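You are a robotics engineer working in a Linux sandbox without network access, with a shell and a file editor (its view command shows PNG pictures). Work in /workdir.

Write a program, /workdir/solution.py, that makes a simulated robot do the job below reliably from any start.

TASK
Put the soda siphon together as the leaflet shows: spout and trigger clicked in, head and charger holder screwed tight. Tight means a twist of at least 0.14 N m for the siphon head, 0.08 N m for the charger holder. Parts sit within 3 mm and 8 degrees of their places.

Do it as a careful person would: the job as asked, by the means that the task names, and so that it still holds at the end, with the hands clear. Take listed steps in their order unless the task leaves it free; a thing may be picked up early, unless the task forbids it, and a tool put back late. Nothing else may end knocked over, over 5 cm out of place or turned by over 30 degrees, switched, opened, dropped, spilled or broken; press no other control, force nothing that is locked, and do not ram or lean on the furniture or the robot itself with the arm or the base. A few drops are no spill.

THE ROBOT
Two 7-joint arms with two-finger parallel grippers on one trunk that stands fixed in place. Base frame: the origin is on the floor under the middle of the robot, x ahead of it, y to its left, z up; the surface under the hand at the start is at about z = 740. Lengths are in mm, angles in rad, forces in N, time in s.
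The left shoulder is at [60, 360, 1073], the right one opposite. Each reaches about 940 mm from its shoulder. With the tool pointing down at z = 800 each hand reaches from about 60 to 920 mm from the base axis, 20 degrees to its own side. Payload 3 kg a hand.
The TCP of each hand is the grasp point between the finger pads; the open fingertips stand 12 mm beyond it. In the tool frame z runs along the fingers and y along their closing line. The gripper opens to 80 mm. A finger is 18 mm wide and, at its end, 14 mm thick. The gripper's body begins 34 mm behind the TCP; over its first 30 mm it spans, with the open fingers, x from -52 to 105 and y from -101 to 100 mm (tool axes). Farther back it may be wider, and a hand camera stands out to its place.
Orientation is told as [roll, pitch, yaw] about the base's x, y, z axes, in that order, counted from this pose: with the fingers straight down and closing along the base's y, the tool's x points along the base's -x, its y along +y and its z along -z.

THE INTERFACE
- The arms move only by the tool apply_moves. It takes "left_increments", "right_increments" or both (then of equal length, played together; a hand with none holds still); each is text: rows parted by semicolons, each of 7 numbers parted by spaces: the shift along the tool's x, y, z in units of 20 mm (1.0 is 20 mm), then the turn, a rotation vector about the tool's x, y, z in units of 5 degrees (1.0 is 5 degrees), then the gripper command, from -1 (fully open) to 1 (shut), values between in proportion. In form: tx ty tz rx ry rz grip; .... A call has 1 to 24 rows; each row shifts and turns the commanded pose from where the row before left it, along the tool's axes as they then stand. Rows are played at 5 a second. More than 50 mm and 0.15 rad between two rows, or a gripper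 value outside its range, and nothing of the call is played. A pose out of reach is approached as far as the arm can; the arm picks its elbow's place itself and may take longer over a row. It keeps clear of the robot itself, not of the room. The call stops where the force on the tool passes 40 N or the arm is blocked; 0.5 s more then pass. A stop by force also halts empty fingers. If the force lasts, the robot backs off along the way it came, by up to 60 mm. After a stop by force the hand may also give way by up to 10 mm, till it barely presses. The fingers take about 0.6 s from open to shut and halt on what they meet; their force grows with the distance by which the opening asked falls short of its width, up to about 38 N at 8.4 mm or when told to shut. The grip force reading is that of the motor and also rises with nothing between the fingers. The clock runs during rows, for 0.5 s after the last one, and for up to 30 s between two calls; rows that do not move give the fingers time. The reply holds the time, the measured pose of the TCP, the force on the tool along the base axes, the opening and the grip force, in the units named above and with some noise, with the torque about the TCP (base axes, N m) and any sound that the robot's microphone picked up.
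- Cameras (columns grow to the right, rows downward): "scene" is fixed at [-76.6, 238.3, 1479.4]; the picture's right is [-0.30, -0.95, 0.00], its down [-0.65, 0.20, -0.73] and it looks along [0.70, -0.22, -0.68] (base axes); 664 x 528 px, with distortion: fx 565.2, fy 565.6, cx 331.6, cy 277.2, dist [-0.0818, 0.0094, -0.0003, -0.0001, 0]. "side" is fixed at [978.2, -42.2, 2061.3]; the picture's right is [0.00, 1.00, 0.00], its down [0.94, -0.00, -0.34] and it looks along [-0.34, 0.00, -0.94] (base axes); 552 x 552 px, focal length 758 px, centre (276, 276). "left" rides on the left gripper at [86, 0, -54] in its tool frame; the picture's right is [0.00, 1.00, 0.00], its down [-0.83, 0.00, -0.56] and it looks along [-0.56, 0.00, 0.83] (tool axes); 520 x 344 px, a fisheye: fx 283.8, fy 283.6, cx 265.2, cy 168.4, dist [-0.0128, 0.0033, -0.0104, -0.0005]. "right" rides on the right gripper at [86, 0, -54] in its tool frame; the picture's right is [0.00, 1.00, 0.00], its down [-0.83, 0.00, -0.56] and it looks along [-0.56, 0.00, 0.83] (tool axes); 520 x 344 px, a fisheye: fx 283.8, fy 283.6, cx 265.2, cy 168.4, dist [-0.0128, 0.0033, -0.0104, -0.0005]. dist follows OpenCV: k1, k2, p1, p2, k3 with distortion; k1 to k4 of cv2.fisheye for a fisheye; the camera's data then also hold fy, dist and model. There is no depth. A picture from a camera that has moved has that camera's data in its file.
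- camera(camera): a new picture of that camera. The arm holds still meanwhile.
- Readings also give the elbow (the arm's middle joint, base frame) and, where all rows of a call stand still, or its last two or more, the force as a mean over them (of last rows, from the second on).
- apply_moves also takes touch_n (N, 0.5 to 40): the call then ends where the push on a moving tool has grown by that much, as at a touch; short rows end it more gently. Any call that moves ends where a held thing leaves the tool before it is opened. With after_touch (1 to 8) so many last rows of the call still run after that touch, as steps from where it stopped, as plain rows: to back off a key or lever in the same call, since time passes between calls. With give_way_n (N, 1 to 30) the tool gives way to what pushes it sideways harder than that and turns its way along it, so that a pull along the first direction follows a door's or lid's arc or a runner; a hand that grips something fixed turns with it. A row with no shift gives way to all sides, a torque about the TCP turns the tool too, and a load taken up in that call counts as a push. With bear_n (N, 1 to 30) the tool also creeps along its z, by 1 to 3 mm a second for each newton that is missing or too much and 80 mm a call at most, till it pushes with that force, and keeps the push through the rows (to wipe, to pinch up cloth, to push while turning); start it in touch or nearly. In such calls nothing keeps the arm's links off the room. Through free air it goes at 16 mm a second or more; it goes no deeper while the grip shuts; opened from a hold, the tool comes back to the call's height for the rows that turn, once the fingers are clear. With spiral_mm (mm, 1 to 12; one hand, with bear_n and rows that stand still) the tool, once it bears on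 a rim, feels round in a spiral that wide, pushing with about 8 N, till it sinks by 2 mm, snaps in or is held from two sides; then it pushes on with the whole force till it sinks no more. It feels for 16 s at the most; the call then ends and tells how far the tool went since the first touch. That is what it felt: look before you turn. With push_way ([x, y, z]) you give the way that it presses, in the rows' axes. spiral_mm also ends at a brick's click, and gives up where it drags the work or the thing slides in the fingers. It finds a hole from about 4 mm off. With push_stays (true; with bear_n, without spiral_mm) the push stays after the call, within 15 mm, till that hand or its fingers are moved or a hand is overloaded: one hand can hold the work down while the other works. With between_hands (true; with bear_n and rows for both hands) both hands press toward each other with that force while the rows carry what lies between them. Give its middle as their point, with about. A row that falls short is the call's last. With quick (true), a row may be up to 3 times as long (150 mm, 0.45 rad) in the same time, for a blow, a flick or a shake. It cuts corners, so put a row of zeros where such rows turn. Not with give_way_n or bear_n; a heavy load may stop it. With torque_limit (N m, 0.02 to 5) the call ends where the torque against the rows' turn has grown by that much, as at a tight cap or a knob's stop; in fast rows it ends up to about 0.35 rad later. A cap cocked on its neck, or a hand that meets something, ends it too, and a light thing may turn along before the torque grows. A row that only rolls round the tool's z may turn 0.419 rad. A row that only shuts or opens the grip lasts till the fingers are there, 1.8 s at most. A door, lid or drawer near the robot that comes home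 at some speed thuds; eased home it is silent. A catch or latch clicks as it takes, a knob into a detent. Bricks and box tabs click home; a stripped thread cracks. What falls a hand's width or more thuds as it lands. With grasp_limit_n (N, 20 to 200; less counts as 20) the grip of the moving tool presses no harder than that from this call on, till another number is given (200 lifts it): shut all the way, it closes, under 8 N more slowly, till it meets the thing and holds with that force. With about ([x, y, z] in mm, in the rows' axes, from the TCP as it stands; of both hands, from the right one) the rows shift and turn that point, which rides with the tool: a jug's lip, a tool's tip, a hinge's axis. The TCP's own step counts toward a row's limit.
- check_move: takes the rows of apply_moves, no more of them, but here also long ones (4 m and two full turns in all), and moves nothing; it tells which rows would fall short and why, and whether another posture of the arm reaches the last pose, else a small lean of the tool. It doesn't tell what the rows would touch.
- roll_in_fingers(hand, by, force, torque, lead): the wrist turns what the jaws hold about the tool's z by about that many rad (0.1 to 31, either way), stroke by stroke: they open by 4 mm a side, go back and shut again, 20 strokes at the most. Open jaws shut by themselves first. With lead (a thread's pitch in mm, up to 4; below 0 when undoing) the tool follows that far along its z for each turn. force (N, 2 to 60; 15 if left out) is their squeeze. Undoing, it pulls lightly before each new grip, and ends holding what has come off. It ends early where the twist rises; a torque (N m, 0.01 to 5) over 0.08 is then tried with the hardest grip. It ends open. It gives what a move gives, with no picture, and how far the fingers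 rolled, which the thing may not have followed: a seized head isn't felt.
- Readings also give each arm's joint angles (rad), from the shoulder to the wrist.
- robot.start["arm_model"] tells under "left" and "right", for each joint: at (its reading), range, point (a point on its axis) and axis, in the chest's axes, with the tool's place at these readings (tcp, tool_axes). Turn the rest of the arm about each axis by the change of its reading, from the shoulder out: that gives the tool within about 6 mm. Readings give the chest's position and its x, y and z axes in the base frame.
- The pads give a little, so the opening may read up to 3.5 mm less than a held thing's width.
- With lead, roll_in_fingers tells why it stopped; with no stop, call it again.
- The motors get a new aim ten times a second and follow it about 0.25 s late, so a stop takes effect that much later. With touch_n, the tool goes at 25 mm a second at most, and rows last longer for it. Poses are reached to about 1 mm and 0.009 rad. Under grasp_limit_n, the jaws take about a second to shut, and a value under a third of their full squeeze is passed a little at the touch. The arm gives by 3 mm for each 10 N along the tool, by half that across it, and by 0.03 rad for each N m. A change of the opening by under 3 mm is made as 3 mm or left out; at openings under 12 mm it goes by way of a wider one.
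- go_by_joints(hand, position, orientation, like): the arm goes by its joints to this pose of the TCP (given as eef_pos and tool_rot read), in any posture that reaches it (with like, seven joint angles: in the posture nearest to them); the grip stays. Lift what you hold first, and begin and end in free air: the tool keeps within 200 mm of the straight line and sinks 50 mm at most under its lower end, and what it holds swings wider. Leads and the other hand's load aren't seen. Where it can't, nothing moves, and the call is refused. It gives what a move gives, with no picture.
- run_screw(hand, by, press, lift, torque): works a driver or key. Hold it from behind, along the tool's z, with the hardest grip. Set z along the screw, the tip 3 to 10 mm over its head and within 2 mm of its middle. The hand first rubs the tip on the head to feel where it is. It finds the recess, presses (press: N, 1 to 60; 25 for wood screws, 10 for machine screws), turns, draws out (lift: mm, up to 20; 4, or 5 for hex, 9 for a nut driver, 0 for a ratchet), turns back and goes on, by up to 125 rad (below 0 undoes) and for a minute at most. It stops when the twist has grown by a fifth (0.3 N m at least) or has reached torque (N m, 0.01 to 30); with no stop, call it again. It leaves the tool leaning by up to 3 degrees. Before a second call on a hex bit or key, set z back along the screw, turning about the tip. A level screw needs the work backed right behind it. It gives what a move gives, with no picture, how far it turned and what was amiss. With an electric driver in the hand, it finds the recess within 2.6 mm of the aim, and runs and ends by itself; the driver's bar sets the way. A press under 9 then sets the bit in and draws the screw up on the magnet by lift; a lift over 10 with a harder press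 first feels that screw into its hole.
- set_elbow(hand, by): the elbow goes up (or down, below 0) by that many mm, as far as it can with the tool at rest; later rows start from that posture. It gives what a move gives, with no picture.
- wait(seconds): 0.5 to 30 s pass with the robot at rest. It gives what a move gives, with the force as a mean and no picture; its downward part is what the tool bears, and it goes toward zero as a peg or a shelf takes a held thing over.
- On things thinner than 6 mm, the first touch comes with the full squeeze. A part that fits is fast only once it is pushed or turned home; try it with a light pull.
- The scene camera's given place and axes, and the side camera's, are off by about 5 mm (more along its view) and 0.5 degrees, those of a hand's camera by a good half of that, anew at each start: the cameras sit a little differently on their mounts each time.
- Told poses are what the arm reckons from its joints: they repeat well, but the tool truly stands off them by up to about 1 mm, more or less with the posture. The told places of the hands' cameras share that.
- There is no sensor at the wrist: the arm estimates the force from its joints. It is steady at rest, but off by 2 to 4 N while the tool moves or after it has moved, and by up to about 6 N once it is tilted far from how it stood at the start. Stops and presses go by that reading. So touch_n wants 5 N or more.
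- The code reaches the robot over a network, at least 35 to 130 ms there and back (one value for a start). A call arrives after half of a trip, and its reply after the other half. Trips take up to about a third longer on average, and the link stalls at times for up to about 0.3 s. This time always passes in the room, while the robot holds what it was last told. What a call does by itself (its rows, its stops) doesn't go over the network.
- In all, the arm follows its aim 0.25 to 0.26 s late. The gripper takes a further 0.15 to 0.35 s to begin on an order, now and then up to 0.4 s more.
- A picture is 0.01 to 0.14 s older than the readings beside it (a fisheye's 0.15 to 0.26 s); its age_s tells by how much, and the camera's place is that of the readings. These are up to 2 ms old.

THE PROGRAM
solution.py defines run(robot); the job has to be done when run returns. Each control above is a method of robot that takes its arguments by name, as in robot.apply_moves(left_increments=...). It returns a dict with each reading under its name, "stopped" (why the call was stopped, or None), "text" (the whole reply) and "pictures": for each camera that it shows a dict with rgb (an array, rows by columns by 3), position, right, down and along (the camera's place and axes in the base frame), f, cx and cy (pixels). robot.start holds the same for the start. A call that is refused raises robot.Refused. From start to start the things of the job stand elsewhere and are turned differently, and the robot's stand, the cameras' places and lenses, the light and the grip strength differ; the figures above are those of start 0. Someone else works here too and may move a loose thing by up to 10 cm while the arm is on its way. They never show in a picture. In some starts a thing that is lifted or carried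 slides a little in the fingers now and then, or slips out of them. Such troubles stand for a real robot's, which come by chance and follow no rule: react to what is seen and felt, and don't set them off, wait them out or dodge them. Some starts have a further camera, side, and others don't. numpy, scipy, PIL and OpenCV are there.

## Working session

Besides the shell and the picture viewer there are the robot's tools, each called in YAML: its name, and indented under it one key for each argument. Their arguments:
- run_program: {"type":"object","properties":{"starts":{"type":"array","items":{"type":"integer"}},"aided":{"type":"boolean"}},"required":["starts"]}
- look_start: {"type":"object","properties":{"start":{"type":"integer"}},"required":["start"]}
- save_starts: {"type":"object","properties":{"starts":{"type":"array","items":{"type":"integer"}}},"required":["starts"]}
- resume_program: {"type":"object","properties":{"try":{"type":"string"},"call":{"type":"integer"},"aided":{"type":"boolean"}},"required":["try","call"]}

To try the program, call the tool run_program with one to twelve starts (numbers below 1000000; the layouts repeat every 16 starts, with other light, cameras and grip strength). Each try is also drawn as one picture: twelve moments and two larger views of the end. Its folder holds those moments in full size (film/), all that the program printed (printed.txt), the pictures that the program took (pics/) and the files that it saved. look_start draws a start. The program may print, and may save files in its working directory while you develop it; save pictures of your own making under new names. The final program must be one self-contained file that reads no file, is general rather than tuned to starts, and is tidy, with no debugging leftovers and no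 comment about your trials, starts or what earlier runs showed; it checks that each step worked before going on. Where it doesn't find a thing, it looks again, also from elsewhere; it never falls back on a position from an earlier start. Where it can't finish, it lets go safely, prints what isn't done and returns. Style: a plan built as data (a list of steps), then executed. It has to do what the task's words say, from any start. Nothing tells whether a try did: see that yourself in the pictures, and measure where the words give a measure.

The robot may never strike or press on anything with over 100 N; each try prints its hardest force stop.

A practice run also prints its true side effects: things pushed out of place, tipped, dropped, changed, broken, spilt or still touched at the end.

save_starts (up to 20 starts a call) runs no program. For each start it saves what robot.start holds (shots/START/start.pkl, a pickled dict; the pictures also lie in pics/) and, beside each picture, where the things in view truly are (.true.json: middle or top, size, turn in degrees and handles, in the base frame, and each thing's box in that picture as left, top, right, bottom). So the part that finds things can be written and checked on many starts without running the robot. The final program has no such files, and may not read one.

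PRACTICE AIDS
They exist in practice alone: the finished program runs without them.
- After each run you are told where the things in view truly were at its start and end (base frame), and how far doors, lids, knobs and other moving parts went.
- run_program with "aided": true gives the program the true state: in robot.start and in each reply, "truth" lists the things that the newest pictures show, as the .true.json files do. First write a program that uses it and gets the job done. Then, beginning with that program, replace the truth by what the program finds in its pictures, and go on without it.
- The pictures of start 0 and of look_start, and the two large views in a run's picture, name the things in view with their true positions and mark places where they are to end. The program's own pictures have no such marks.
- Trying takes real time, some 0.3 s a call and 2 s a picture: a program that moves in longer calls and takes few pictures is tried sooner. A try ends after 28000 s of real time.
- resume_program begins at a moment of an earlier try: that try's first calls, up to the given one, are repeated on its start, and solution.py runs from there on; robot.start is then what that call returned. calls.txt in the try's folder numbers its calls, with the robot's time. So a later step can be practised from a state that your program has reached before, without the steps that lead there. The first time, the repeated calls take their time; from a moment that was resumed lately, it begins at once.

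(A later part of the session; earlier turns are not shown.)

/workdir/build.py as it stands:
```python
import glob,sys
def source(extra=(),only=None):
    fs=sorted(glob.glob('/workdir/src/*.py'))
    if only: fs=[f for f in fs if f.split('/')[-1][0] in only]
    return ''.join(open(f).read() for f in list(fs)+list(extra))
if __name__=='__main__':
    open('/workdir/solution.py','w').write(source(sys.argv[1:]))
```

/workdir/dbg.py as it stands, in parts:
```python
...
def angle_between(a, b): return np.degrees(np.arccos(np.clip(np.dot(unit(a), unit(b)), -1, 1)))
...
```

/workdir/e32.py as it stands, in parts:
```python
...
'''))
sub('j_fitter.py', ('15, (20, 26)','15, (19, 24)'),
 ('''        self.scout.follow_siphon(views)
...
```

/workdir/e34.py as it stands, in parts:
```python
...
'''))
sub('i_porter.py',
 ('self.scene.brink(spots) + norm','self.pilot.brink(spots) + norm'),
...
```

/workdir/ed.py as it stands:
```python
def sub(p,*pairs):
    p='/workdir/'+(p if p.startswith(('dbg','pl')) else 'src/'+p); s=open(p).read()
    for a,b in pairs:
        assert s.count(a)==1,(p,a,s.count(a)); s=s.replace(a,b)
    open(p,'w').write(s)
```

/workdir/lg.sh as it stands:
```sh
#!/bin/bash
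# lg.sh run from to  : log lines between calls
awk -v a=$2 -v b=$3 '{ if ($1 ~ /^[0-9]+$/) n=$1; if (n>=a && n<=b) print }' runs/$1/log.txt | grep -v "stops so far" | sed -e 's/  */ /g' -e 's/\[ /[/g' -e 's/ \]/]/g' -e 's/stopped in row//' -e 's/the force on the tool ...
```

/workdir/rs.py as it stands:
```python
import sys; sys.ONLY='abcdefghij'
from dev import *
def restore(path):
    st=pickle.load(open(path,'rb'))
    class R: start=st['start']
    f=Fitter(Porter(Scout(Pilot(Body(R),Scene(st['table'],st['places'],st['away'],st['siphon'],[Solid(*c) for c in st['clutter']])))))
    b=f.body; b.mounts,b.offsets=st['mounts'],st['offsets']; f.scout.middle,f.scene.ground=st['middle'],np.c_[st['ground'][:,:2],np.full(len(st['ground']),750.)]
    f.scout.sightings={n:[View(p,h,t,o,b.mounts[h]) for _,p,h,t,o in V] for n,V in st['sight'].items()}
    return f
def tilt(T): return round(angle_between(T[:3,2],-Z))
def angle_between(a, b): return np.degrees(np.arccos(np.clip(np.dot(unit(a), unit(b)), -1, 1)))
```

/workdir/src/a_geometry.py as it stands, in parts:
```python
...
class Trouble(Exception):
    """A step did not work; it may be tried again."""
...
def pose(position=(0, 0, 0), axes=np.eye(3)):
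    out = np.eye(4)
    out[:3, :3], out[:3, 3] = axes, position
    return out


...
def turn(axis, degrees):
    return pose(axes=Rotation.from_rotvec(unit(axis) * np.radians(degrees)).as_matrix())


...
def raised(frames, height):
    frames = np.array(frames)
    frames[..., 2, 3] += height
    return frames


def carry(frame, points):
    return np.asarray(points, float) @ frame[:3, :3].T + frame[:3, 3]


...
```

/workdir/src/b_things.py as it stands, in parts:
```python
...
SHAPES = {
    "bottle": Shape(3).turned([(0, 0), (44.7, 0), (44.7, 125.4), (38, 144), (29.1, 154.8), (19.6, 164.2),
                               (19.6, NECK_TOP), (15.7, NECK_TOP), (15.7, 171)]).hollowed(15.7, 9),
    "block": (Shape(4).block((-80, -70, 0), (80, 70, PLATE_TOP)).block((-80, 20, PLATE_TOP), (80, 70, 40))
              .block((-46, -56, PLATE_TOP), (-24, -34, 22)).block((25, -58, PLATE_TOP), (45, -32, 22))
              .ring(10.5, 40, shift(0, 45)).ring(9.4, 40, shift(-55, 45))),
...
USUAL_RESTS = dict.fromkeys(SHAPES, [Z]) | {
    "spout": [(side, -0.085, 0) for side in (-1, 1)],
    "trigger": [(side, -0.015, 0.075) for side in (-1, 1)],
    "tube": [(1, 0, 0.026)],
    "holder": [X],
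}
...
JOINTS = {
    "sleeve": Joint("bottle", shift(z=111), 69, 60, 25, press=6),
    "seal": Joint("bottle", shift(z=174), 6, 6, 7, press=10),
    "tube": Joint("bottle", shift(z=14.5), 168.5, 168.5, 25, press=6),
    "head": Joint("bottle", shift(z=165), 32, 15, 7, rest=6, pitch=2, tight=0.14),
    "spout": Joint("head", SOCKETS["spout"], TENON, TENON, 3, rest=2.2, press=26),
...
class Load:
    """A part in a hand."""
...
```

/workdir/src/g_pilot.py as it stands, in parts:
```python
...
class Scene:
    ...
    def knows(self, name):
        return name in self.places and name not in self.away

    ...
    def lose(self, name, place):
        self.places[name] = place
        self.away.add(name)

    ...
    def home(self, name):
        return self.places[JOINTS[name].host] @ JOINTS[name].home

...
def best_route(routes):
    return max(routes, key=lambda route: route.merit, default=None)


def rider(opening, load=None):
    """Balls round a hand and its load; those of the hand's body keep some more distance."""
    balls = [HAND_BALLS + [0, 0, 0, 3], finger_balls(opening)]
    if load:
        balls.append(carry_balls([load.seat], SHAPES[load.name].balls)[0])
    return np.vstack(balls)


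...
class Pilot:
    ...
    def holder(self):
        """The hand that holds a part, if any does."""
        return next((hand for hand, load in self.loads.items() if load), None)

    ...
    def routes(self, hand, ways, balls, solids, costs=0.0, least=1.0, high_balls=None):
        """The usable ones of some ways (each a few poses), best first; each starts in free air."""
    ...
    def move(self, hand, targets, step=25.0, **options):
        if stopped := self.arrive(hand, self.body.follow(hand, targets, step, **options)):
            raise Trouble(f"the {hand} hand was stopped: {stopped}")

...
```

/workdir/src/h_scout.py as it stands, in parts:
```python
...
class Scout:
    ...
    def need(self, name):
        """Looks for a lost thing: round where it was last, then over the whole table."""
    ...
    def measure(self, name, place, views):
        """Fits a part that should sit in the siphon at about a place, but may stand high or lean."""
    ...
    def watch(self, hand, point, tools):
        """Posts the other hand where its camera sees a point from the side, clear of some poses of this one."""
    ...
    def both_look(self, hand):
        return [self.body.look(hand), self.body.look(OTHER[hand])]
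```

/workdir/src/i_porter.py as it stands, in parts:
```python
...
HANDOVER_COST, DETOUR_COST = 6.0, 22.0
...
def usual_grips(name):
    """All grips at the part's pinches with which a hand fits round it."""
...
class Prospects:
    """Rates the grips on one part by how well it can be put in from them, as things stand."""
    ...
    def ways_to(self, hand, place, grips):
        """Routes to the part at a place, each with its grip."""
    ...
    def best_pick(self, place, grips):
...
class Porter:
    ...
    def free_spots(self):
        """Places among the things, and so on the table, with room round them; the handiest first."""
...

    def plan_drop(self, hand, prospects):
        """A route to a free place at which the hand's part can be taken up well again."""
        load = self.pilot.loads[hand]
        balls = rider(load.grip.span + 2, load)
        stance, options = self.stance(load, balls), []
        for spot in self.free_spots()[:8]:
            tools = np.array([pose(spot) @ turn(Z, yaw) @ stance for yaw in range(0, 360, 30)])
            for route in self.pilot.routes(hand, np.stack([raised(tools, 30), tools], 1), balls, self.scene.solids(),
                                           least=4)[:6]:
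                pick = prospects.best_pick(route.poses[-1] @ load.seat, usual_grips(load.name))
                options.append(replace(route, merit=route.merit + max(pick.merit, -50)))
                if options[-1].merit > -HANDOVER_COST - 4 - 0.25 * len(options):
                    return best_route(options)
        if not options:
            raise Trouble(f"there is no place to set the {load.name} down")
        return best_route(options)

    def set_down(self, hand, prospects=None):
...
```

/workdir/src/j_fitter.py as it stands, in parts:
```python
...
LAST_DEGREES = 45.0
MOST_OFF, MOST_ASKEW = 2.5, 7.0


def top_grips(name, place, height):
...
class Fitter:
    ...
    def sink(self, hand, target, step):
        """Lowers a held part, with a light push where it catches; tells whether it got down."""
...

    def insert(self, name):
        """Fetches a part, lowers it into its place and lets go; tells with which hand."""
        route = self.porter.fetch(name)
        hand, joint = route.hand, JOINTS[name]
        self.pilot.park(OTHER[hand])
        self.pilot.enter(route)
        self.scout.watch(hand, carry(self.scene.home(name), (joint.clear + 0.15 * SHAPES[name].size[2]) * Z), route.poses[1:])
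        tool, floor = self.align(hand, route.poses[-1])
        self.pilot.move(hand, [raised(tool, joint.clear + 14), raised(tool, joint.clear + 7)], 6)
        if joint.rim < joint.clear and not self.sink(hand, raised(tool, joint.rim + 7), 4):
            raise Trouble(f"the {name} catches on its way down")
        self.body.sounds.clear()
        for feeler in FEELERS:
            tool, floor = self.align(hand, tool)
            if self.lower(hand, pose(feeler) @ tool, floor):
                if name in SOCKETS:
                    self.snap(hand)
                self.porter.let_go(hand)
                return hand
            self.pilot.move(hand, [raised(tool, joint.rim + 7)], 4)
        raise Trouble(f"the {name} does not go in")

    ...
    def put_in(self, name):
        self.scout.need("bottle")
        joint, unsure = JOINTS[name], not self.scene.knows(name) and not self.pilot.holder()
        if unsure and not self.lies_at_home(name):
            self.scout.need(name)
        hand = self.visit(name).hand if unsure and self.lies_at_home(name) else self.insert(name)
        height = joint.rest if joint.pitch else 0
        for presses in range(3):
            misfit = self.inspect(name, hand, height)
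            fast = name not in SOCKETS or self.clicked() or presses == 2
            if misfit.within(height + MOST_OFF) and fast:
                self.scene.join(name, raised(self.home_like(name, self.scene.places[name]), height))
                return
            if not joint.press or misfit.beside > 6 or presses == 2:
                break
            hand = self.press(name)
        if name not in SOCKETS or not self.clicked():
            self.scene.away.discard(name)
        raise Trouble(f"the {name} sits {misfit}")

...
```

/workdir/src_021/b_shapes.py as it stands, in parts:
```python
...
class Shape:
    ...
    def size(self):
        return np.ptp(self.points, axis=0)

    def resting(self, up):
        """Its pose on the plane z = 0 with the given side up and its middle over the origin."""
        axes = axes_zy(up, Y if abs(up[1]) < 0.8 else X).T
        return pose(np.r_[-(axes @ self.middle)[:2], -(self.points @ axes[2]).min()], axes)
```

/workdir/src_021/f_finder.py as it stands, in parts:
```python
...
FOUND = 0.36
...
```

```bash
cd /workdir && cat c32.py
```

```text
from rs import *
f=restore('runs/024_start32/state515.pkl')
V=loadv('runs/024_start32/data.pkl'); V=[v for v in V if v.n>560]
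for a,b in zip(V,V[1:]):
    if b.n-a.n==2 and a.hand!=b.hand:
        f.body.tool=lambda h:{a.hand:a.tool,b.hand:b.tool}[h]; f.body.opening=lambda h:{a.hand:a.opening,b.hand:b.opening}[h]
        H=[p for n,p in a.fits if n=='holder']; hd=[p for n,p in a.fits if n=='head']
        if not H: continue
        f.scene.note('head',hd[0]); f.pilot.loads={a.hand:Load('holder',Grip(inverse(H[0])@a.tool,29.6)),b.hand:None}
        r=f.scout.measure('charger',f.scene.places['charger'],[a,b]); T=[t for t in b.truth if t['name']=='soda charger']
        print(a.n,a.hand,round(r.score,2),carry(r.place,(0,0,32.5)),round(angle_between(r.place[:3,2],Z)),'aside',(carry(r.place,(0,0,54))-carry(f.scene.places['charger'],(0,0,54))),T and (T[0]['centre'],T[0]['tilt']))
```

```bash
cd /workdir && cat > e35.py <<'EOF'
from ed import sub
sub('i_porter.py', ('''    def plan_drop(self, hand, prospects):
        """A route to a free place at which the hand's part can be taken up well again."""
        load = self.pilot.loads[hand]
        balls = rider(load.grip.span + 2, load)
        stance, options = self.stance(load, balls), []
        for spot in self.free_spots()[:8]:
            tools = np.array([pose(spot) @ turn(Z, yaw) @ stance for yaw in range(0, 360, 30)])
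            for route in self.pilot.routes(hand, np.stack([raised(tools, 30), tools], 1), balls, self.scene.solids(),
                                           least=4)[:6]:
                pick = prospects.best_pick(route.poses[-1] @ load.seat, usual_grips(load.name))
                options.append(replace(route, merit=route.merit + max(pick.merit, -50)))
                if options[-1].merit > -HANDOVER_COST - 4 - 0.25 * len(options):
                    return best_route(options)
        if not options:
            raise Trouble(f"there is no place to set the {load.name} down")
        return best_route(options)
''', '''    def ways_down(self, hand, least):
        """Routes on which a hand can set its part down with the least room round it; the handiest places first."""
        load = self.pilot.loads[hand]
        balls = rider(load.grip.span + 2, load)
        stance = self.stance(load, balls)
        for spot in self.free_spots():
            tools = np.array([pose(spot) @ turn(Z, yaw) @ stance for yaw in range(0, 360, 30)])
            ways = np.stack([raised(tools, 30), tools], 1)
            yield from self.pilot.routes(hand, ways, balls, self.scene.solids(), least=least)[:6]

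    def way_back(self, hand):
        """The route on which a hand can put its part back where it lay."""
        load = self.pilot.loads[hand]
        tool = raised(self.scene.places[load.name] @ load.grip.pose, 1)
        solids = replace(self.scene, margin=-5).solids()
        return best_route(self.pilot.routes(hand, [[raised(tool, 30), tool]], rider(load.grip.span), solids, least=0))

    def plan_drop(self, hand, prospects):
        """A route to a free place at which the hand's part can be taken up well again, else back to its old one."""
        load, options = self.pilot.loads[hand], []
        for route in itertools.islice(self.ways_down(hand, 4), 48):
            pick = prospects.best_pick(route.poses[-1] @ load.seat, usual_grips(load.name))
            options.append(replace(route, merit=route.merit + max(pick.merit, -50)))
            if options[-1].merit > -HANDOVER_COST - 4 - 0.25 * len(options):
                break
        if not (route := best_route(options) or next(self.ways_down(hand, 0.5), None) or self.way_back(hand)):
            raise Trouble(f"there is no place to set the {load.name} down")
        return route
'''))
sub('j_fitter.py', ('''    def insert(self, name):
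''', '''    def lean_of(self, name, views):
        """How far the top of a part that stands loose in the siphon is aside from where it should be."""
        place, top = self.scene.places[name], 0.83 * SHAPES[name].size[2] * Z
        found = self.scout.measure(name, place, views)
        if found.score < FOUND:
            self.scene.siphon.remove(name)
            self.scene.lose(name, raised(place, self.scene.table - place[2, 3]))
            raise Trouble(f"the {name} is no longer in its place")
        return np.clip(carry(found.place, top) - carry(place, top), -MOST_LEAN, MOST_LEAN) * (1, 1, 0)

    def approach(self, hand, tool):
        """Brings a held part to just over the rim in its way; on its way down it rights a part that it covers."""
        name = self.pilot.loads[hand].name
        joint = JOINTS[name]
        over = pose(self.lean_of(joint.covers, self.scout.both_look(hand))) @ tool if joint.covers else tool
        self.pilot.move(hand, [raised(over, joint.clear + 14), raised(over, joint.clear + 7)], 6)
        ways = [raised(over, joint.clear - 12), raised(tool, joint.clear - 15)] * bool(joint.covers)
        ways += [raised(tool, joint.rim + 7)] * (joint.rim < joint.clear)
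        if not all(self.sink(hand, target, 4) for target in ways):
            raise Trouble(f"the {name} catches on its way down")

    def insert(self, name):
'''), ('''        self.pilot.move(hand, [raised(tool, joint.clear + 14), raised(tool, joint.clear + 7)], 6)
        if joint.rim < joint.clear and not self.sink(hand, raised(tool, joint.rim + 7), 4):
            raise Trouble(f"the {name} catches on its way down")
        self.body.sounds.clear()
''', '''        self.approach(hand, tool)
        self.body.sounds.clear()
'''), ('''MOST_OFF, MOST_ASKEW = 2.5, 7.0
''', '''MOST_OFF, MOST_ASKEW = 2.5, 7.0
MOST_LEAN = 14.0
'''), ('''        self.scout.need("bottle")
        joint, unsure = JOINTS[name], not self.scene.knows(name) and not self.pilot.holder()
''', '''        self.scout.need("bottle")
        joint = JOINTS[name]
        if joint.covers and joint.covers not in self.scene.siphon:
            self.put_in(joint.covers)
        if (hand := self.pilot.holder()) and self.pilot.loads[hand].name != name:
            self.porter.set_down(hand)
        unsure = not self.scene.knows(name) and not self.pilot.holder()
'''), ('''        self.scout.watch(hand, carry(self.scene.home(name), (joint.clear + 0.15 * SHAPES[name].size[2]) * Z), route.poses[1:])
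''', '''        lower_end = (joint.clear + 0.15 * SHAPES[name].size[2]) * Z
        self.scout.watch(hand, carry(self.scene.home(name), lower_end), route.poses[1:])
'''))
EOF
python3 e35.py && python3 build.py dbg.py && cat > t47b.py <<'EOF'
from rs import *
import time
f=restore('runs/024_start47/state136.pkl')
rest=SHAPES['tube'].resting(USUAL_RESTS['tube'][0])
def lay(o,zdir):
    best=min(range(0,360),key=lambda y:angle_between((turn(Z,y)@rest)[:3,2],zdir)); P=turn(Z,best)@rest; P[:2,3]=o[:2]; P[2,3]+=f.scene.table; return P
P=lay(np.array((693.8,-95.1)),(-0.94,0.34,0.03)); f.scene.places['tube']=P
pr=Prospects(f.pilot,'tube')
W=[w for w in pr.ways_to('left',P,usual_grips('tube'))]
print(len(W), len(f.porter.free_spots()))
f.scene.away.add('tube')
seen=set()
for r,g in W:
    if g.kind in seen: continue
    seen.add(g.kind)
    f.pilot.loads['left']=Load('tube',g); t=time.time()
    print(g.kind,g.width,carry(g.pose,(0,0,8)).round(0),tilt(r.poses[-1]),len(list(f.porter.ways_down('left',4))),len(list(f.porter.ways_down('left',0.5))),bool(f.porter.way_back('left')),round(time.time()-t,1))
EOF
python3 t47b.py; sed -n 1,119p src/b_shapes.py | grep -n "def resting" -A14
```

```text
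5 17
60 9 [ 0.  0. 75.] 1 11 16 True 1.7
74 9 [  0.   0. 100.] 16 14 21 True 1.9
61 9 [ 0.  0. 75.] 16 11 19 True 1.1
77 9 [  0.   0. 125.] 16 13 19 True 1.8
66 9 [  0.   0. 100.] 1 12 15 True 1.2
116:    def resting(self, up):
117-        """Its pose on the plane z = 0 with the given side up and its middle over the origin."""
118-        axes = axes_zy(up, Y if abs(up[1]) < 0.8 else X).T
119-        return pose(np.r_[-(axes @ self.middle)[:2], -(self.points @ axes[2]).min()], axes)
```

```bash
cd /workdir && ./lg.sh 024_start32 515 580 150 | grep -v "look\|track\|judged" | head -90
```

```text
 = misfit charger 0.9 mm high, 0.7 mm aside and 0 degrees askew
==== set the holder over the charger (after call 515)
> insert holder
>> plan_pick
 = plan_pick holder right tilt 45 merit -4.5 -4.9 w29.6 final True firm True cpu1
>> take holder
516 t908 ap3 l [486. 114.6 1049.4] [-0.1 -43.9 -105.] F [-1.0, 1.8, 1.3] Mz -0.01 op 79.8 ff 0.0 q7 -2.04 
517 t909 ap3 l [486.3 115.3 1123.5] [-0.2 -43.8 -104.9] F [-1.9, 1.7, 1.2] Mz -0.02 op 79.8 ff 0.1 q7 -1.91 
518 t912 go1 l [299.2 519.7 1253.8] [-0.1 -0.2 0.] F [0.2, 0.9, -0.2] Mz -0.36 op 79.8 ff 0.1 q7 -0.57 
519 t913 ap3 r [426.5 -110.3 1097.6] [0. 0.2 -7.7] F [0.5, 0.0, -0.6] Mz -0.11 op 42.4 ff 0.1 q7 0.72 
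520 t916 go1 r [339.3 53.5 1099.2] [0. 45. 147.4] F [0.3, 0.3, -0.8] Mz -0.07 op 42.4 ff 0.1 q7 -1.05 
521 t919 ap12 r [338.9 52.9 803.3] [0.1 45.1 147.1] F [-0.5, 0.0, -2.2] Mz 0.15 op 42.4 ff 0.1 q7 -0.53 
>>> confirm holder right
 = confirm [428.4 -4.9 755.] z[-0.84, 0.54, 0.0] yaw0.0 cpu0
524 t923 ap5 touch=10 r [366. 34.7 771.1] [0.2 45. 147.7] F [-0.2, 0.2, -1.9] Mz 0.0 op 42.4 ff 0.1 q7 -0.49 
525 t925 ap7 touch=7 r [377.2 27.1 757.3] [0.1 45. 147.6] F [-0.9, 0.3, -1.1] Mz 0.01 op 42.4 ff 0.0 q7 -0.47 
526 t927 ap1 grasp=20 r [377.1 27.3 757.5] [0.1 45. 147.6] F [-0.8, 0.2, -1.2] Mz 0.02 op 29.6 ff 17.1 q7 -0.47 
 T holder [397.0, 15.0, 755.0] 47.0 90 [740.0, 770.0]
527 t929 ap5 r [377.2 27.5 803.1] [0. 45. 147.2] F [-0.3, -0.6, -2.6] Mz 0.05 op 29.6 ff 17.3 q7 -0.55 
 T holder [397.0, 15.0, 801.0] 41.0 90 [785.0, 816.0]
>>> draw_in right
528 t931 ap7 r [421. 2.9 892.4] [0. 44.9 147.1] F [0.3, -0.2, -2.0] Mz -0.19 op 29.6 ff 17.5 q7 -0.75 
 T holder [441.0, -10.0, 890.0] 39.0 90 [875.0, 905.0]
 = draw_in [421. 2.9 892.4] brink 0.60 cpu1
529 t933 ap9 r [420.5 2.4 965.2] [0. 44.8 147.4] F [0.2, 0.1, -1.8] Mz -0.08 op 19.7 ff 0.1 q7 -0.91 STOP  4 (right hand): the held thing left the too
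 | heard: thud
 T holder [454.0, -14.0, 755.0] 56.0 90 [734.0, 776.0]
530 t934 wa1 secon=0.8 l [299.4 520.1 1253.6] [0. -0.1 -0.2] F [-1.2, 0.8, -0.1] Mz -0.42 op 79.8 ff 0.0 q7 -0.58 
530 t934 wa1 secon=0.8 r [420.5 2.1 965.4] [0. 44.8 147.4] F [0.1, -0.3, -1.8] Mz -0.07 op 0.0 ff 27.6 q7 -0.91 
 T holder [457.0, -15.0, 755.0] 56.0 90 [734.0, 776.0]
!! insert the holder slipped out of the right hand
> recover
>> withdraw
531 t936 ap6 r [420.4 1.7 1098.6] [0. 44.7 147.5] F [0.8, -0.1, -1.4] Mz -0.11 op 0.0 ff 27.2 q7 -1.16 
532 t938 ap1 r [420.3 1.8 1098.6] [0. 44.8 147.4] F [0.7, -0.4, -1.5] Mz -0.1 op 79.8 ff 0.0 q7 -1.16 
533 t943 go1 r [424.1 62.4 1098.7] [0. 14.2 -77.3] F [0.5, 0.9, 0.0] Mz -0.02 op 79.8 ff 0.0 q7 2.02 
536 t946 go1 r [333.4 13.5 1098.3] [0. 9.1 -12.3] F [0.2, 1.5, -0.1] Mz 0.07 op 79.8 ff 0.1 q7 1.03 
539 t950 go1 r [421.6 -27.5 1098.8] [0.1 22.2 42.8] F [-0.4, 0.4, -0.5] Mz 0.01 op 79.8 ff 0.0 q7 -0.01 
542 t953 go1 r [299.1 -141.3 1096.9] [0. -0.9 42.6] F [0.2, -0.7, 0.5] Mz -0.04 op 79.8 ff 0.1 q7 -0.01 
545 t957 go1 r [455.8 -118.9 1098.3] [0.2 9.2 97.7] F [0.5, -0.6, -0.9] Mz -0.16 op 79.8 ff 0.1 q7 -1.04 
548 t960 go1 r [512.8 -32.6 1098.7] [0.2 14.3 162.9] F [0.6, -0.7, -0.3] Mz -0.04 op 79.8 ff 0.0 q7 -2.03 
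> spot holder 220
 = spot [488.8 -35.6 754.8] z[-0.83, 0.56, 0.0] yaw0.0 cpu10
> insert holder
>> plan_pick
 = plan_pick holder right tilt 45 merit -4.5 -4.9 w29.6 final True firm True cpu1
>> take holder
551 t974 go1 r [400.4 24.3 1098.6] [0. 45.2 145.5] F [0.7, -0.2, -1.9] Mz -0.19 op 79.8 ff 0.0 q7 -1.11 
552 t977 ap12 r [399.9 25. 803.2] [-0.1 45. 145.8] F [-1.2, 1.1, -0.7] Mz 0.05 op 43.0 ff 0.0 q7 -0.56 
>>> confirm holder right
 = confirm [488.6 -35.6 754.6] z[-0.83, 0.56, 0.0] yaw0.0 cpu0
555 t982 ap5 touch=10 r [427.6 5.5 770.3] [-0.1 44.9 145.8] F [0.9, 1.6, -1.2] Mz -0.09 op 43.0 ff 0.1 q7 -0.52 
556 t984 ap7 touch=7 r [437.8 -1.1 757.1] [0.6 44.9 146.] F [-0.4, 1.2, -2.2] Mz -0.14 op 43.0 ff 0.0 q7 -0.52 
557 t986 ap1 grasp=20 r [437.8 -1.4 757.2] [0.6 44.9 146.] F [-0.2, 1.0, -2.6] Mz -0.11 op 29.4 ff 17.4 q7 -0.52 
 T holder [458.0, -15.0, 755.0] 56.0 90 [734.0, 776.0]
558 t988 ap5 r [438.3 -1.4 802.3] [0. 45.2 145.7] F [-0.5, 0.3, -2.3] Mz 0.02 op 29.4 ff 17.7 q7 -0.58 
 T holder [458.0, -15.0, 800.0] 56.0 90 [779.0, 821.0]
>>> draw_in right
559 t989 ap4 r [388.8 -1.6 827.4] [0.1 45.2 145.8] F [0.4, 0.1, -1.4] Mz -0.11 op 29.4 ff 17.0 q7 -0.56 
 T holder [408.0, -16.0, 826.0] 56.0 90 [804.0, 847.0]
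 = draw_in [388.8 -1.6 827.4] brink 0.55 cpu0
560 t992 ap12 r [388.7 -1.7 1103.6] [0.1 45.2 145.7] F [0.3, 0.3, -1.7] Mz -0.1 op 29.4 ff 17.1 q7 -1.13 
 T bottle [428.0, -110.0, 830.0] -175.0 0 [740.0, 920.0]
 T sleeve [427.0, -110.0, 882.0] 92.0 0 [851.0, 914.0]
 T seal [427.0, -110.0, 918.0] 97.0 0 [914.0, 923.0]
 T tube [428.0, -110.0, 846.0] -142.0 0 [755.0, 937.0]
 T charger [432.0, -106.0, 983.0] 169.0 14 [949.0, 1018.0]
 T head [427.0, -112.0, 933.0] 169.0 0 [905.0, 961.0]
 T spout [438.0, -59.0, 950.0] 168.0 0 [935.0, 965.0]
 T trigger [417.0, -163.0, 954.0] 169.0 0 [935.0, 974.0]
 T holder [408.0, -16.0, 1099.0] 49.0 84 [1074.0, 1124.0]
561 t996 go1 r [428.9 -109.4 1146.1] [-0.2 -45. -156.9] F [0.4, 0.7, -1.6] Mz 0.01 op 29.4 ff 17.4 q7 -2.99 
 T charger [432.0, -105.0, 983.0] 169.0 14 [949.0, 1018.0]
 T holder [425.0, -112.0, 1122.0] 63.0 6 [1083.0, 1162.0]
562 t997 ap2 r [429.2 -109.1 1098.7] [0.5 -45.1 -157.5] F [1.2, 0.7, -2.0] Mz 0.06 op 29.4 ff 17.3 q7 -3.0 
 T holder [425.0, -112.0, 1075.0] 63.0 6 [1036.0, 1115.0]
>> watch right
563 t1000 ap1 l [299.4 520. 1253.5] [0. -0.1 -0.2] F [-0.4, 1.2, 0.5] Mz -0.09 op 79.8 ff 0.1 q7 -0.58 
564 t1004 go1 l [284.8 -73. 1122.7] [0.5 -43.8 -15.1] F [-1.0, 2.2, 2.7] Mz -0.5 op 79.8 ff 0.1 q7 1.55 
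565 t1005 ap5 l [343.3 -87.5 1087.9] [-0.5 -43.5 -14.9] F [-0.6, 1.6, 1.2] Mz -0.48 op 79.8 ff 0.1 q7 1.58 
 = watch 191 cpu2
>> align right
 = align floor 4.5 tool [431.3 -108.7 1008.5] z[-0.6, -0.25, -0.76] yaw22.7 change [2.3 0.5 -5.7] [-0.1 4.6 0.1] cpu2
570 t1011 ap4 r [431.3 -108.7 1083.] [0.1 -40.2 -157.1] F [0.1, 0.4, -1.7] Mz -0.06 op 29.4 ff 17.5 q7 -3.0 
 T holder [429.0, -110.0, 1059.0] 63.0 1 [1021.0, 1097.0]
571 t1012 ap14 touch=5 r [431.4 -108.5 1076.7] [0. -40.2 -157.1] F [1.1, 0.3, 0.1] Mz 0.06 op 29.4 ff 17.2 q7 -3.0 STOP  3 (right hand): touch
 T charger [432.0, -105.0, 983.0] 168.0 14 [949.0, 1018.0]
 T holder [429.0, -110.0, 1053.0] 63.0 1 [1015.0, 1091.0]
572 t1014 wa1 secon=0.8 l [343. -87.3 1088.] [-0.5 -43.6 -14.9] F [-0.6, 1.5, 1.2] Mz -0.45 op 79.8 ff 0.0 q7 1.59 
572 t1014 wa1 secon=0.8 r [431.4 -108.5 1076.7] [0. -40.2 -157.1] F [1.2, 0.3, 0.0] Mz 0.06 op 29.4 ff 17.2 q7 -3.0 
```

```bash
cd /workdir && ./lg.sh 024_start47 136 165 150 | grep -v "look\|track\|judged" | head -60
```

```text
 = misfit seal -0.2 mm high, 1.3 mm aside and 1 degrees askew
==== put the dip tube through the seal (after call 136)
> insert tube
>> plan_pick
 = plan_pick tube right tilt 0 merit -0.5 -3.5 w17.8 final True firm True cpu6
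>> take tube
137 t227 ap6 l [460.8 -24.4 1089.1] [-2.9 1.3 -74.6] F [-0.8, 0.5, -0.3] Mz -0.13 op 41.2 ff 0.1 q7 -0.56 
138 t230 go1 l [299.1 520.6 1253.4] [0.1 -0.2 0.] F [-0.6, 0.5, 1.4] Mz -0.16 op 41.2 ff 0.0 q7 -0.57 
139 t231 ap3 r [588.2 -153.1 990.4] [0. -43.9 135.1] F [0.1, -0.9, 1.7] Mz 0.03 op 55.5 ff 0.1 q7 -2.4 
140 t232 ap6 r [587.7 -153.4 1112.7] [0.1 -43.9 134.5] F [0.3, 0.2, -0.5] Mz -0.08 op 30.7 ff 0.0 q7 -2.26 
141 t235 go1 r [724.2 -7.8 1087.2] [0.3 0.2 76.1] F [1.2, -0.1, -1.3] Mz 0.06 op 30.7 ff 0.1 q7 -0.85 
142 t237 ap4 r [724.3 -9.1 997.2] [-0.3 0.2 76.1] F [1.0, -0.5, -1.8] Mz 0.04 op 30.7 ff 0.1 q7 -0.85 
>>> confirm tube right
 = confirm [724.8 -5.1 748.3] z[0.0, 0.0, 1.0] yaw-178.9 cpu0
145 t241 ap5 touch=10 r [723.9 -8.1 950.1] [0.1 0.2 76.1] F [0.3, -0.3, -1.1] Mz 0.06 op 30.7 ff 0.0 q7 -0.85 
146 t243 ap7 touch=7 r [724. -9.4 930.6] [0.1 0.3 76.1] F [0.6, 1.0, -0.5] Mz 0.15 op 30.7 ff 0.0 q7 -0.85 
147 t244 ap1 grasp=20 r [724.1 -9.5 930.6] [0.1 0.3 76.1] F [0.8, 1.0, -0.9] Mz 0.15 op 16.7 ff 18.2 q7 -0.85 
148 t246 ap5 r [723.3 -9. 976.] [0.2 0.3 76.1] F [1.3, 0.0, -1.4] Mz -0.07 op 16.7 ff 17.6 q7 -0.84 
 T tube [724.0, -4.0, 884.0] -179.0 0 [793.0, 975.0]
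>>> draw_in right
149 t248 ap8 r [680.4 -83.9 995.3] [-0.1 0. 76.2] F [0.4, 0.5, -1.5] Mz 0.05 op 5.9 ff 0.1 q7 -0.92 STOP  7 (right hand): the held thing left the tool
 T tube [651.0, -135.0, 781.0] 165.0 69 [737.0, 825.0]
150 t249 wa1 secon=0.8 l [299.7 520.7 1253.3] [0.2 -0.2 0.] F [-0.3, 0.8, 0.9] Mz -0.1 op 41.2 ff 0.1 q7 -0.57 
150 t249 wa1 secon=0.8 r [680.6 -84. 995.2] [0. 0.2 76.2] F [0.8, 0.5, -0.8] Mz 0.03 op 0.0 ff 4.6 q7 -0.92 
 T tube [584.0, -36.0, 747.0] -59.0 88 [732.0, 762.0]
 T trigger [637.0, 27.0, 747.0] 117.0 85 [737.0, 757.0]
!! draw_in the tube slipped out of the right hand
> recover
>> withdraw
151 t251 ap6 r [680.2 -84.4 1087.2] [0. 0.2 76.2] F [0.4, 0.5, -0.3] Mz -0.16 op 0.0 ff 4.8 q7 -0.91 
152 t253 ap1 r [680.2 -84.5 1087.5] [0. 0.2 76.2] F [1.3, 0.7, -1.3] Mz -0.14 op 80.0 ff 0.0 q7 -0.91 
153 t257 go1 r [689.7 -5.8 1088.7] [0. 14.3 -95.7] F [0.8, 0.7, -0.2] Mz -0.02 op 80.0 ff 0.1 q7 1.99 
156 t261 go1 r [586.7 -24.5 1087.7] [0. 9.2 -30.7] F [1.1, 0.7, 0.6] Mz 0.0 op 80.0 ff 0.1 q7 1.02 
159 t264 go1 r [658.8 -91.8 1089.7] [0. 22.1 24.3] F [0.3, 0.2, 0.3] Mz 0.02 op 80.0 ff 0.1 q7 0.0 
162 t268 go1 r [505.6 -159.9 1087.2] [0. -0.6 24.3] F [1.2, -0.5, -0.1] Mz 0.06 op 80.0 ff 0.0 q7 -0.0 
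165 t271 go1 r [661.4 -188.5 1088.5] [0.4 9.2 79.4] F [1.0, -0.6, -0.1] Mz -0.08 op 80.0 ff 0.0 q7 -1.03 
```

```bash
cd /workdir && cat > x2.py <<'EOF'


_run2 = run
def run(robot):
    global RESUME
    RESUME = ('/workdir/runs/024_start32/state515.pkl', (13, 15)) if robot.start['clock'] > 600 else ('/workdir/runs/024_start47/state136.pkl', (3, 4))
    _run2(robot)
EOF
python3 build.py dbg.py x2.py && tail -8 solution.py
```

```text
        pickle.dump(D.data, open('data.pkl', 'wb'))


_run2 = run
def run(robot):
    global RESUME
    RESUME = ('/workdir/runs/024_start32/state515.pkl', (13, 15)) if robot.start['clock'] > 600 else ('/workdir/runs/024_start47/state136.pkl', (3, 4))
    _run2(robot)
```

resume_program:
  try: "024_start47"
  call: 151
  aided: true

```text
start 47: the program ran to its end; ended at 406 s after 79 calls; force stops 0; side effects: none; picture: runs/025_start47/film.png
truly, at the start (base frame, mm): siphon bottle middle [458.0, -22.0, 830.0], turned 49.0 degrees; white filler sleeve middle [850.0, -98.0, 771.0], turned -56.0 degrees; orange seal middle [634.0, -96.0, 744.0], turned 41.0 degrees; dip tube middle [725.0, -4.0, 839.0], turned -179.0 degrees; soda charger middle [713.0, -115.0, 772.0], turned -24.0 degrees; siphon head middle [331.0, 32.0, 768.0], turned 168.0 degrees; steel spout middle [610.0, 119.0, 746.0], turned 23.0 degrees; red trigger middle [637.0, 22.0, 747.0], turned 131.0 degrees; charger holder middle [511.0, 103.0, 755.0], turned -63.0 degrees; leaflet middle [741.0, -264.0, 873.0], turned -176.0 degrees; leaflet middle [550.0, -491.0, 873.0], turned 0.0 degrees
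truly, at the end (base frame, mm): siphon bottle middle [458.0, -22.0, 830.0], turned 49.0 degrees; white filler sleeve middle [458.0, -22.0, 882.0], turned 48.0 degrees; orange seal middle [457.0, -22.0, 918.0], turned 30.0 degrees; dip tube middle [457.0, -22.0, 846.0], turned -105.0 degrees; soda charger middle [713.0, -115.0, 772.0], turned -24.0 degrees; siphon head middle [331.0, 32.0, 768.0], turned 168.0 degrees; steel spout middle [610.0, 119.0, 746.0], turned 23.0 degrees; red trigger middle [637.0, 27.0, 747.0], turned 117.0 degrees; charger holder middle [511.0, 103.0, 755.0], turned -63.0 degrees
Trying to put the dip tube through the seal: the tube is not where it was
calls 79 clock 406 cpu 37 views 15
```

resume_program:
  try: "024_start32"
  call: 550
  aided: true

```text
start 32: the program ran to its end; ended at 1202 s after 143 calls; force stops 0; side effects: none; picture: runs/026_start32/film.png
truly, at the start (base frame, mm): siphon bottle middle [427.0, -111.0, 830.0], turned -120.0 degrees; white filler sleeve middle [829.0, 1.0, 771.0], turned -67.0 degrees; orange seal middle [298.0, 92.0, 744.0], turned 74.0 degrees; dip tube middle [635.0, -50.0, 839.0], turned 180.0 degrees; soda charger middle [804.0, -128.0, 772.0], turned -177.0 degrees; siphon head middle [300.0, -86.0, 768.0], turned 92.0 degrees; steel spout middle [537.0, -16.0, 746.0], turned -74.0 degrees; red trigger middle [495.0, 44.0, 747.0], turned 82.0 degrees; charger holder middle [397.0, 15.0, 755.0], turned 147.0 degrees; leaflet middle [612.0, -330.0, 873.0], turned -179.0 degrees; leaflet middle [500.0, -541.0, 873.0], turned 0.0 degrees
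truly, at the end (base frame, mm): siphon bottle middle [425.0, -112.0, 830.0], turned 158.0 degrees; white filler sleeve middle [425.0, -112.0, 882.0], turned 62.0 degrees; orange seal middle [424.0, -112.0, 918.0], turned 65.0 degrees; dip tube middle [424.0, -111.0, 846.0], turned -157.0 degrees; soda charger middle [425.0, -112.0, 983.0], turned 145.0 degrees; siphon head middle [424.0, -114.0, 933.0], turned 142.0 degrees; steel spout middle [457.0, -71.0, 950.0], turned 142.0 degrees; red trigger middle [392.0, -155.0, 954.0], turned 143.0 degrees; charger holder middle [425.0, -112.0, 986.0], turned 1.0 degrees
Trying to set the holder over the charger: the holder is not where it was
calls 143 clock 1202 cpu 21 views 22
```

```bash
cd /workdir && grep "====\|!!\|= plan_\|= any_pick\|= stroke\|misfit\|heard\|track charger\|T charger\|> hand_over\|STOP" runs/026_start32/log.txt | cut -c1-210 | head -50; echo; grep "====\|!!\|= plan_\|= any_pick\|= stroke\|misfit\|heard\|> hand_over\|STOP" runs/025_start47/log.txt | cut -c1-210
```

```text
==== set the holder over the charger (after call 0)
   = plan_pick holder right tilt 45 merit -4.5 -4.9 w29.6 final True firm True cpu1
     T charger [426.0, -111.0, 983.0] 176.0 0 [951.0, 1016.0]
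!! confirm the holder is not where it was
   = plan_pick holder right tilt 45 merit -4.5 -4.9 w29.6 final True firm True cpu0
   track charger 0.63 mid [ 424.9 -110.9  984.3] [ 424.4 -110.9  952. ] z[0.02, 0.0, 1.0] yaw-7.4 moved [-1.7  1.1  1.2] [-0.2  1.   0. ]
63 t1069 ap1 touch=5 r [ 427.1 -110.6 1013.8] [ -0.4 -45.6 173.6] F [1.1, 1.7, 0.1] Mz 0.04 op 29.4 ff 17.5 q7 -2.72 STOP stopped in row 1 (right hand): the force on the tool changed by as much as was asked; th
     T charger [425.0, -111.0, 984.0] 176.0 0 [951.0, 1016.0]
     T charger [425.0, -110.0, 983.0] 176.0 0 [951.0, 1016.0]
   = misfit holder 4.7 mm high, 0.7 mm aside and 1 degrees askew
==== screw the holder tight (after call 70)
     T charger [425.0, -111.0, 984.0] 176.0 0 [951.0, 1016.0]
     T charger [426.0, -111.0, 984.0] 176.0 0 [951.0, 1016.0]
   = stroke False turned 276 cpu0
     T charger [426.0, -111.0, 984.0] 175.0 0 [951.0, 1016.0]
     T charger [426.0, -110.0, 983.0] 175.0 0 [951.0, 1016.0]
     T charger [425.0, -110.0, 984.0] 175.0 0 [951.0, 1016.0]
     T charger [425.0, -110.0, 983.0] 175.0 0 [951.0, 1016.0]
     T charger [426.0, -111.0, 983.0] 175.0 0 [951.0, 1016.0]
   = stroke False turned 558 cpu0
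     T charger [425.0, -111.0, 984.0] 175.0 0 [951.0, 1016.0]
     T charger [425.0, -110.0, 984.0] 175.0 0 [951.0, 1016.0]
     T charger [425.0, -110.0, 983.0] 175.0 0 [951.0, 1016.0]
     T charger [425.0, -110.0, 984.0] 175.0 0 [951.0, 1016.0]
     T charger [425.0, -110.0, 983.0] 175.0 0 [951.0, 1016.0]
   = stroke False turned 839 cpu0
     T charger [425.0, -111.0, 984.0] 175.0 0 [951.0, 1016.0]
     T charger [425.0, -111.0, 983.0] 175.0 0 [951.0, 1016.0]
     T charger [425.0, -112.0, 983.0] 164.0 0 [951.0, 1016.0]
     T charger [425.0, -112.0, 983.0] 158.0 0 [951.0, 1016.0]
     T charger [425.0, -112.0, 983.0] 152.0 0 [951.0, 1016.0]
     T charger [425.0, -112.0, 983.0] 146.0 0 [951.0, 1016.0]
   = stroke True turned 1108 cpu0
     T charger [425.0, -112.0, 984.0] 146.0 0 [951.0, 1016.0]
     T charger [425.0, -111.0, 984.0] 145.0 0 [951.0, 1016.0]
     T charger [425.0, -112.0, 983.0] 145.0 0 [951.0, 1016.0]
   = misfit holder 1.0 mm high, 1.1 mm aside and 1 degrees askew
==== take the hands clear (after call 138)

==== put the dip tube through the seal (after call 0)
   = plan_pick tube right tilt 0 merit -0.5 -3.5 w17.8 final True firm True cpu7
!! confirm the tube is not where it was
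   = plan_pick tube left tilt 16 merit -0.8 -10.3 w9 final False firm True cpu9
>> hand_over left
   = misfit tube 0.8 mm high, 2.3 mm aside and 1 degrees askew
==== take the hands clear (after call 74)
```

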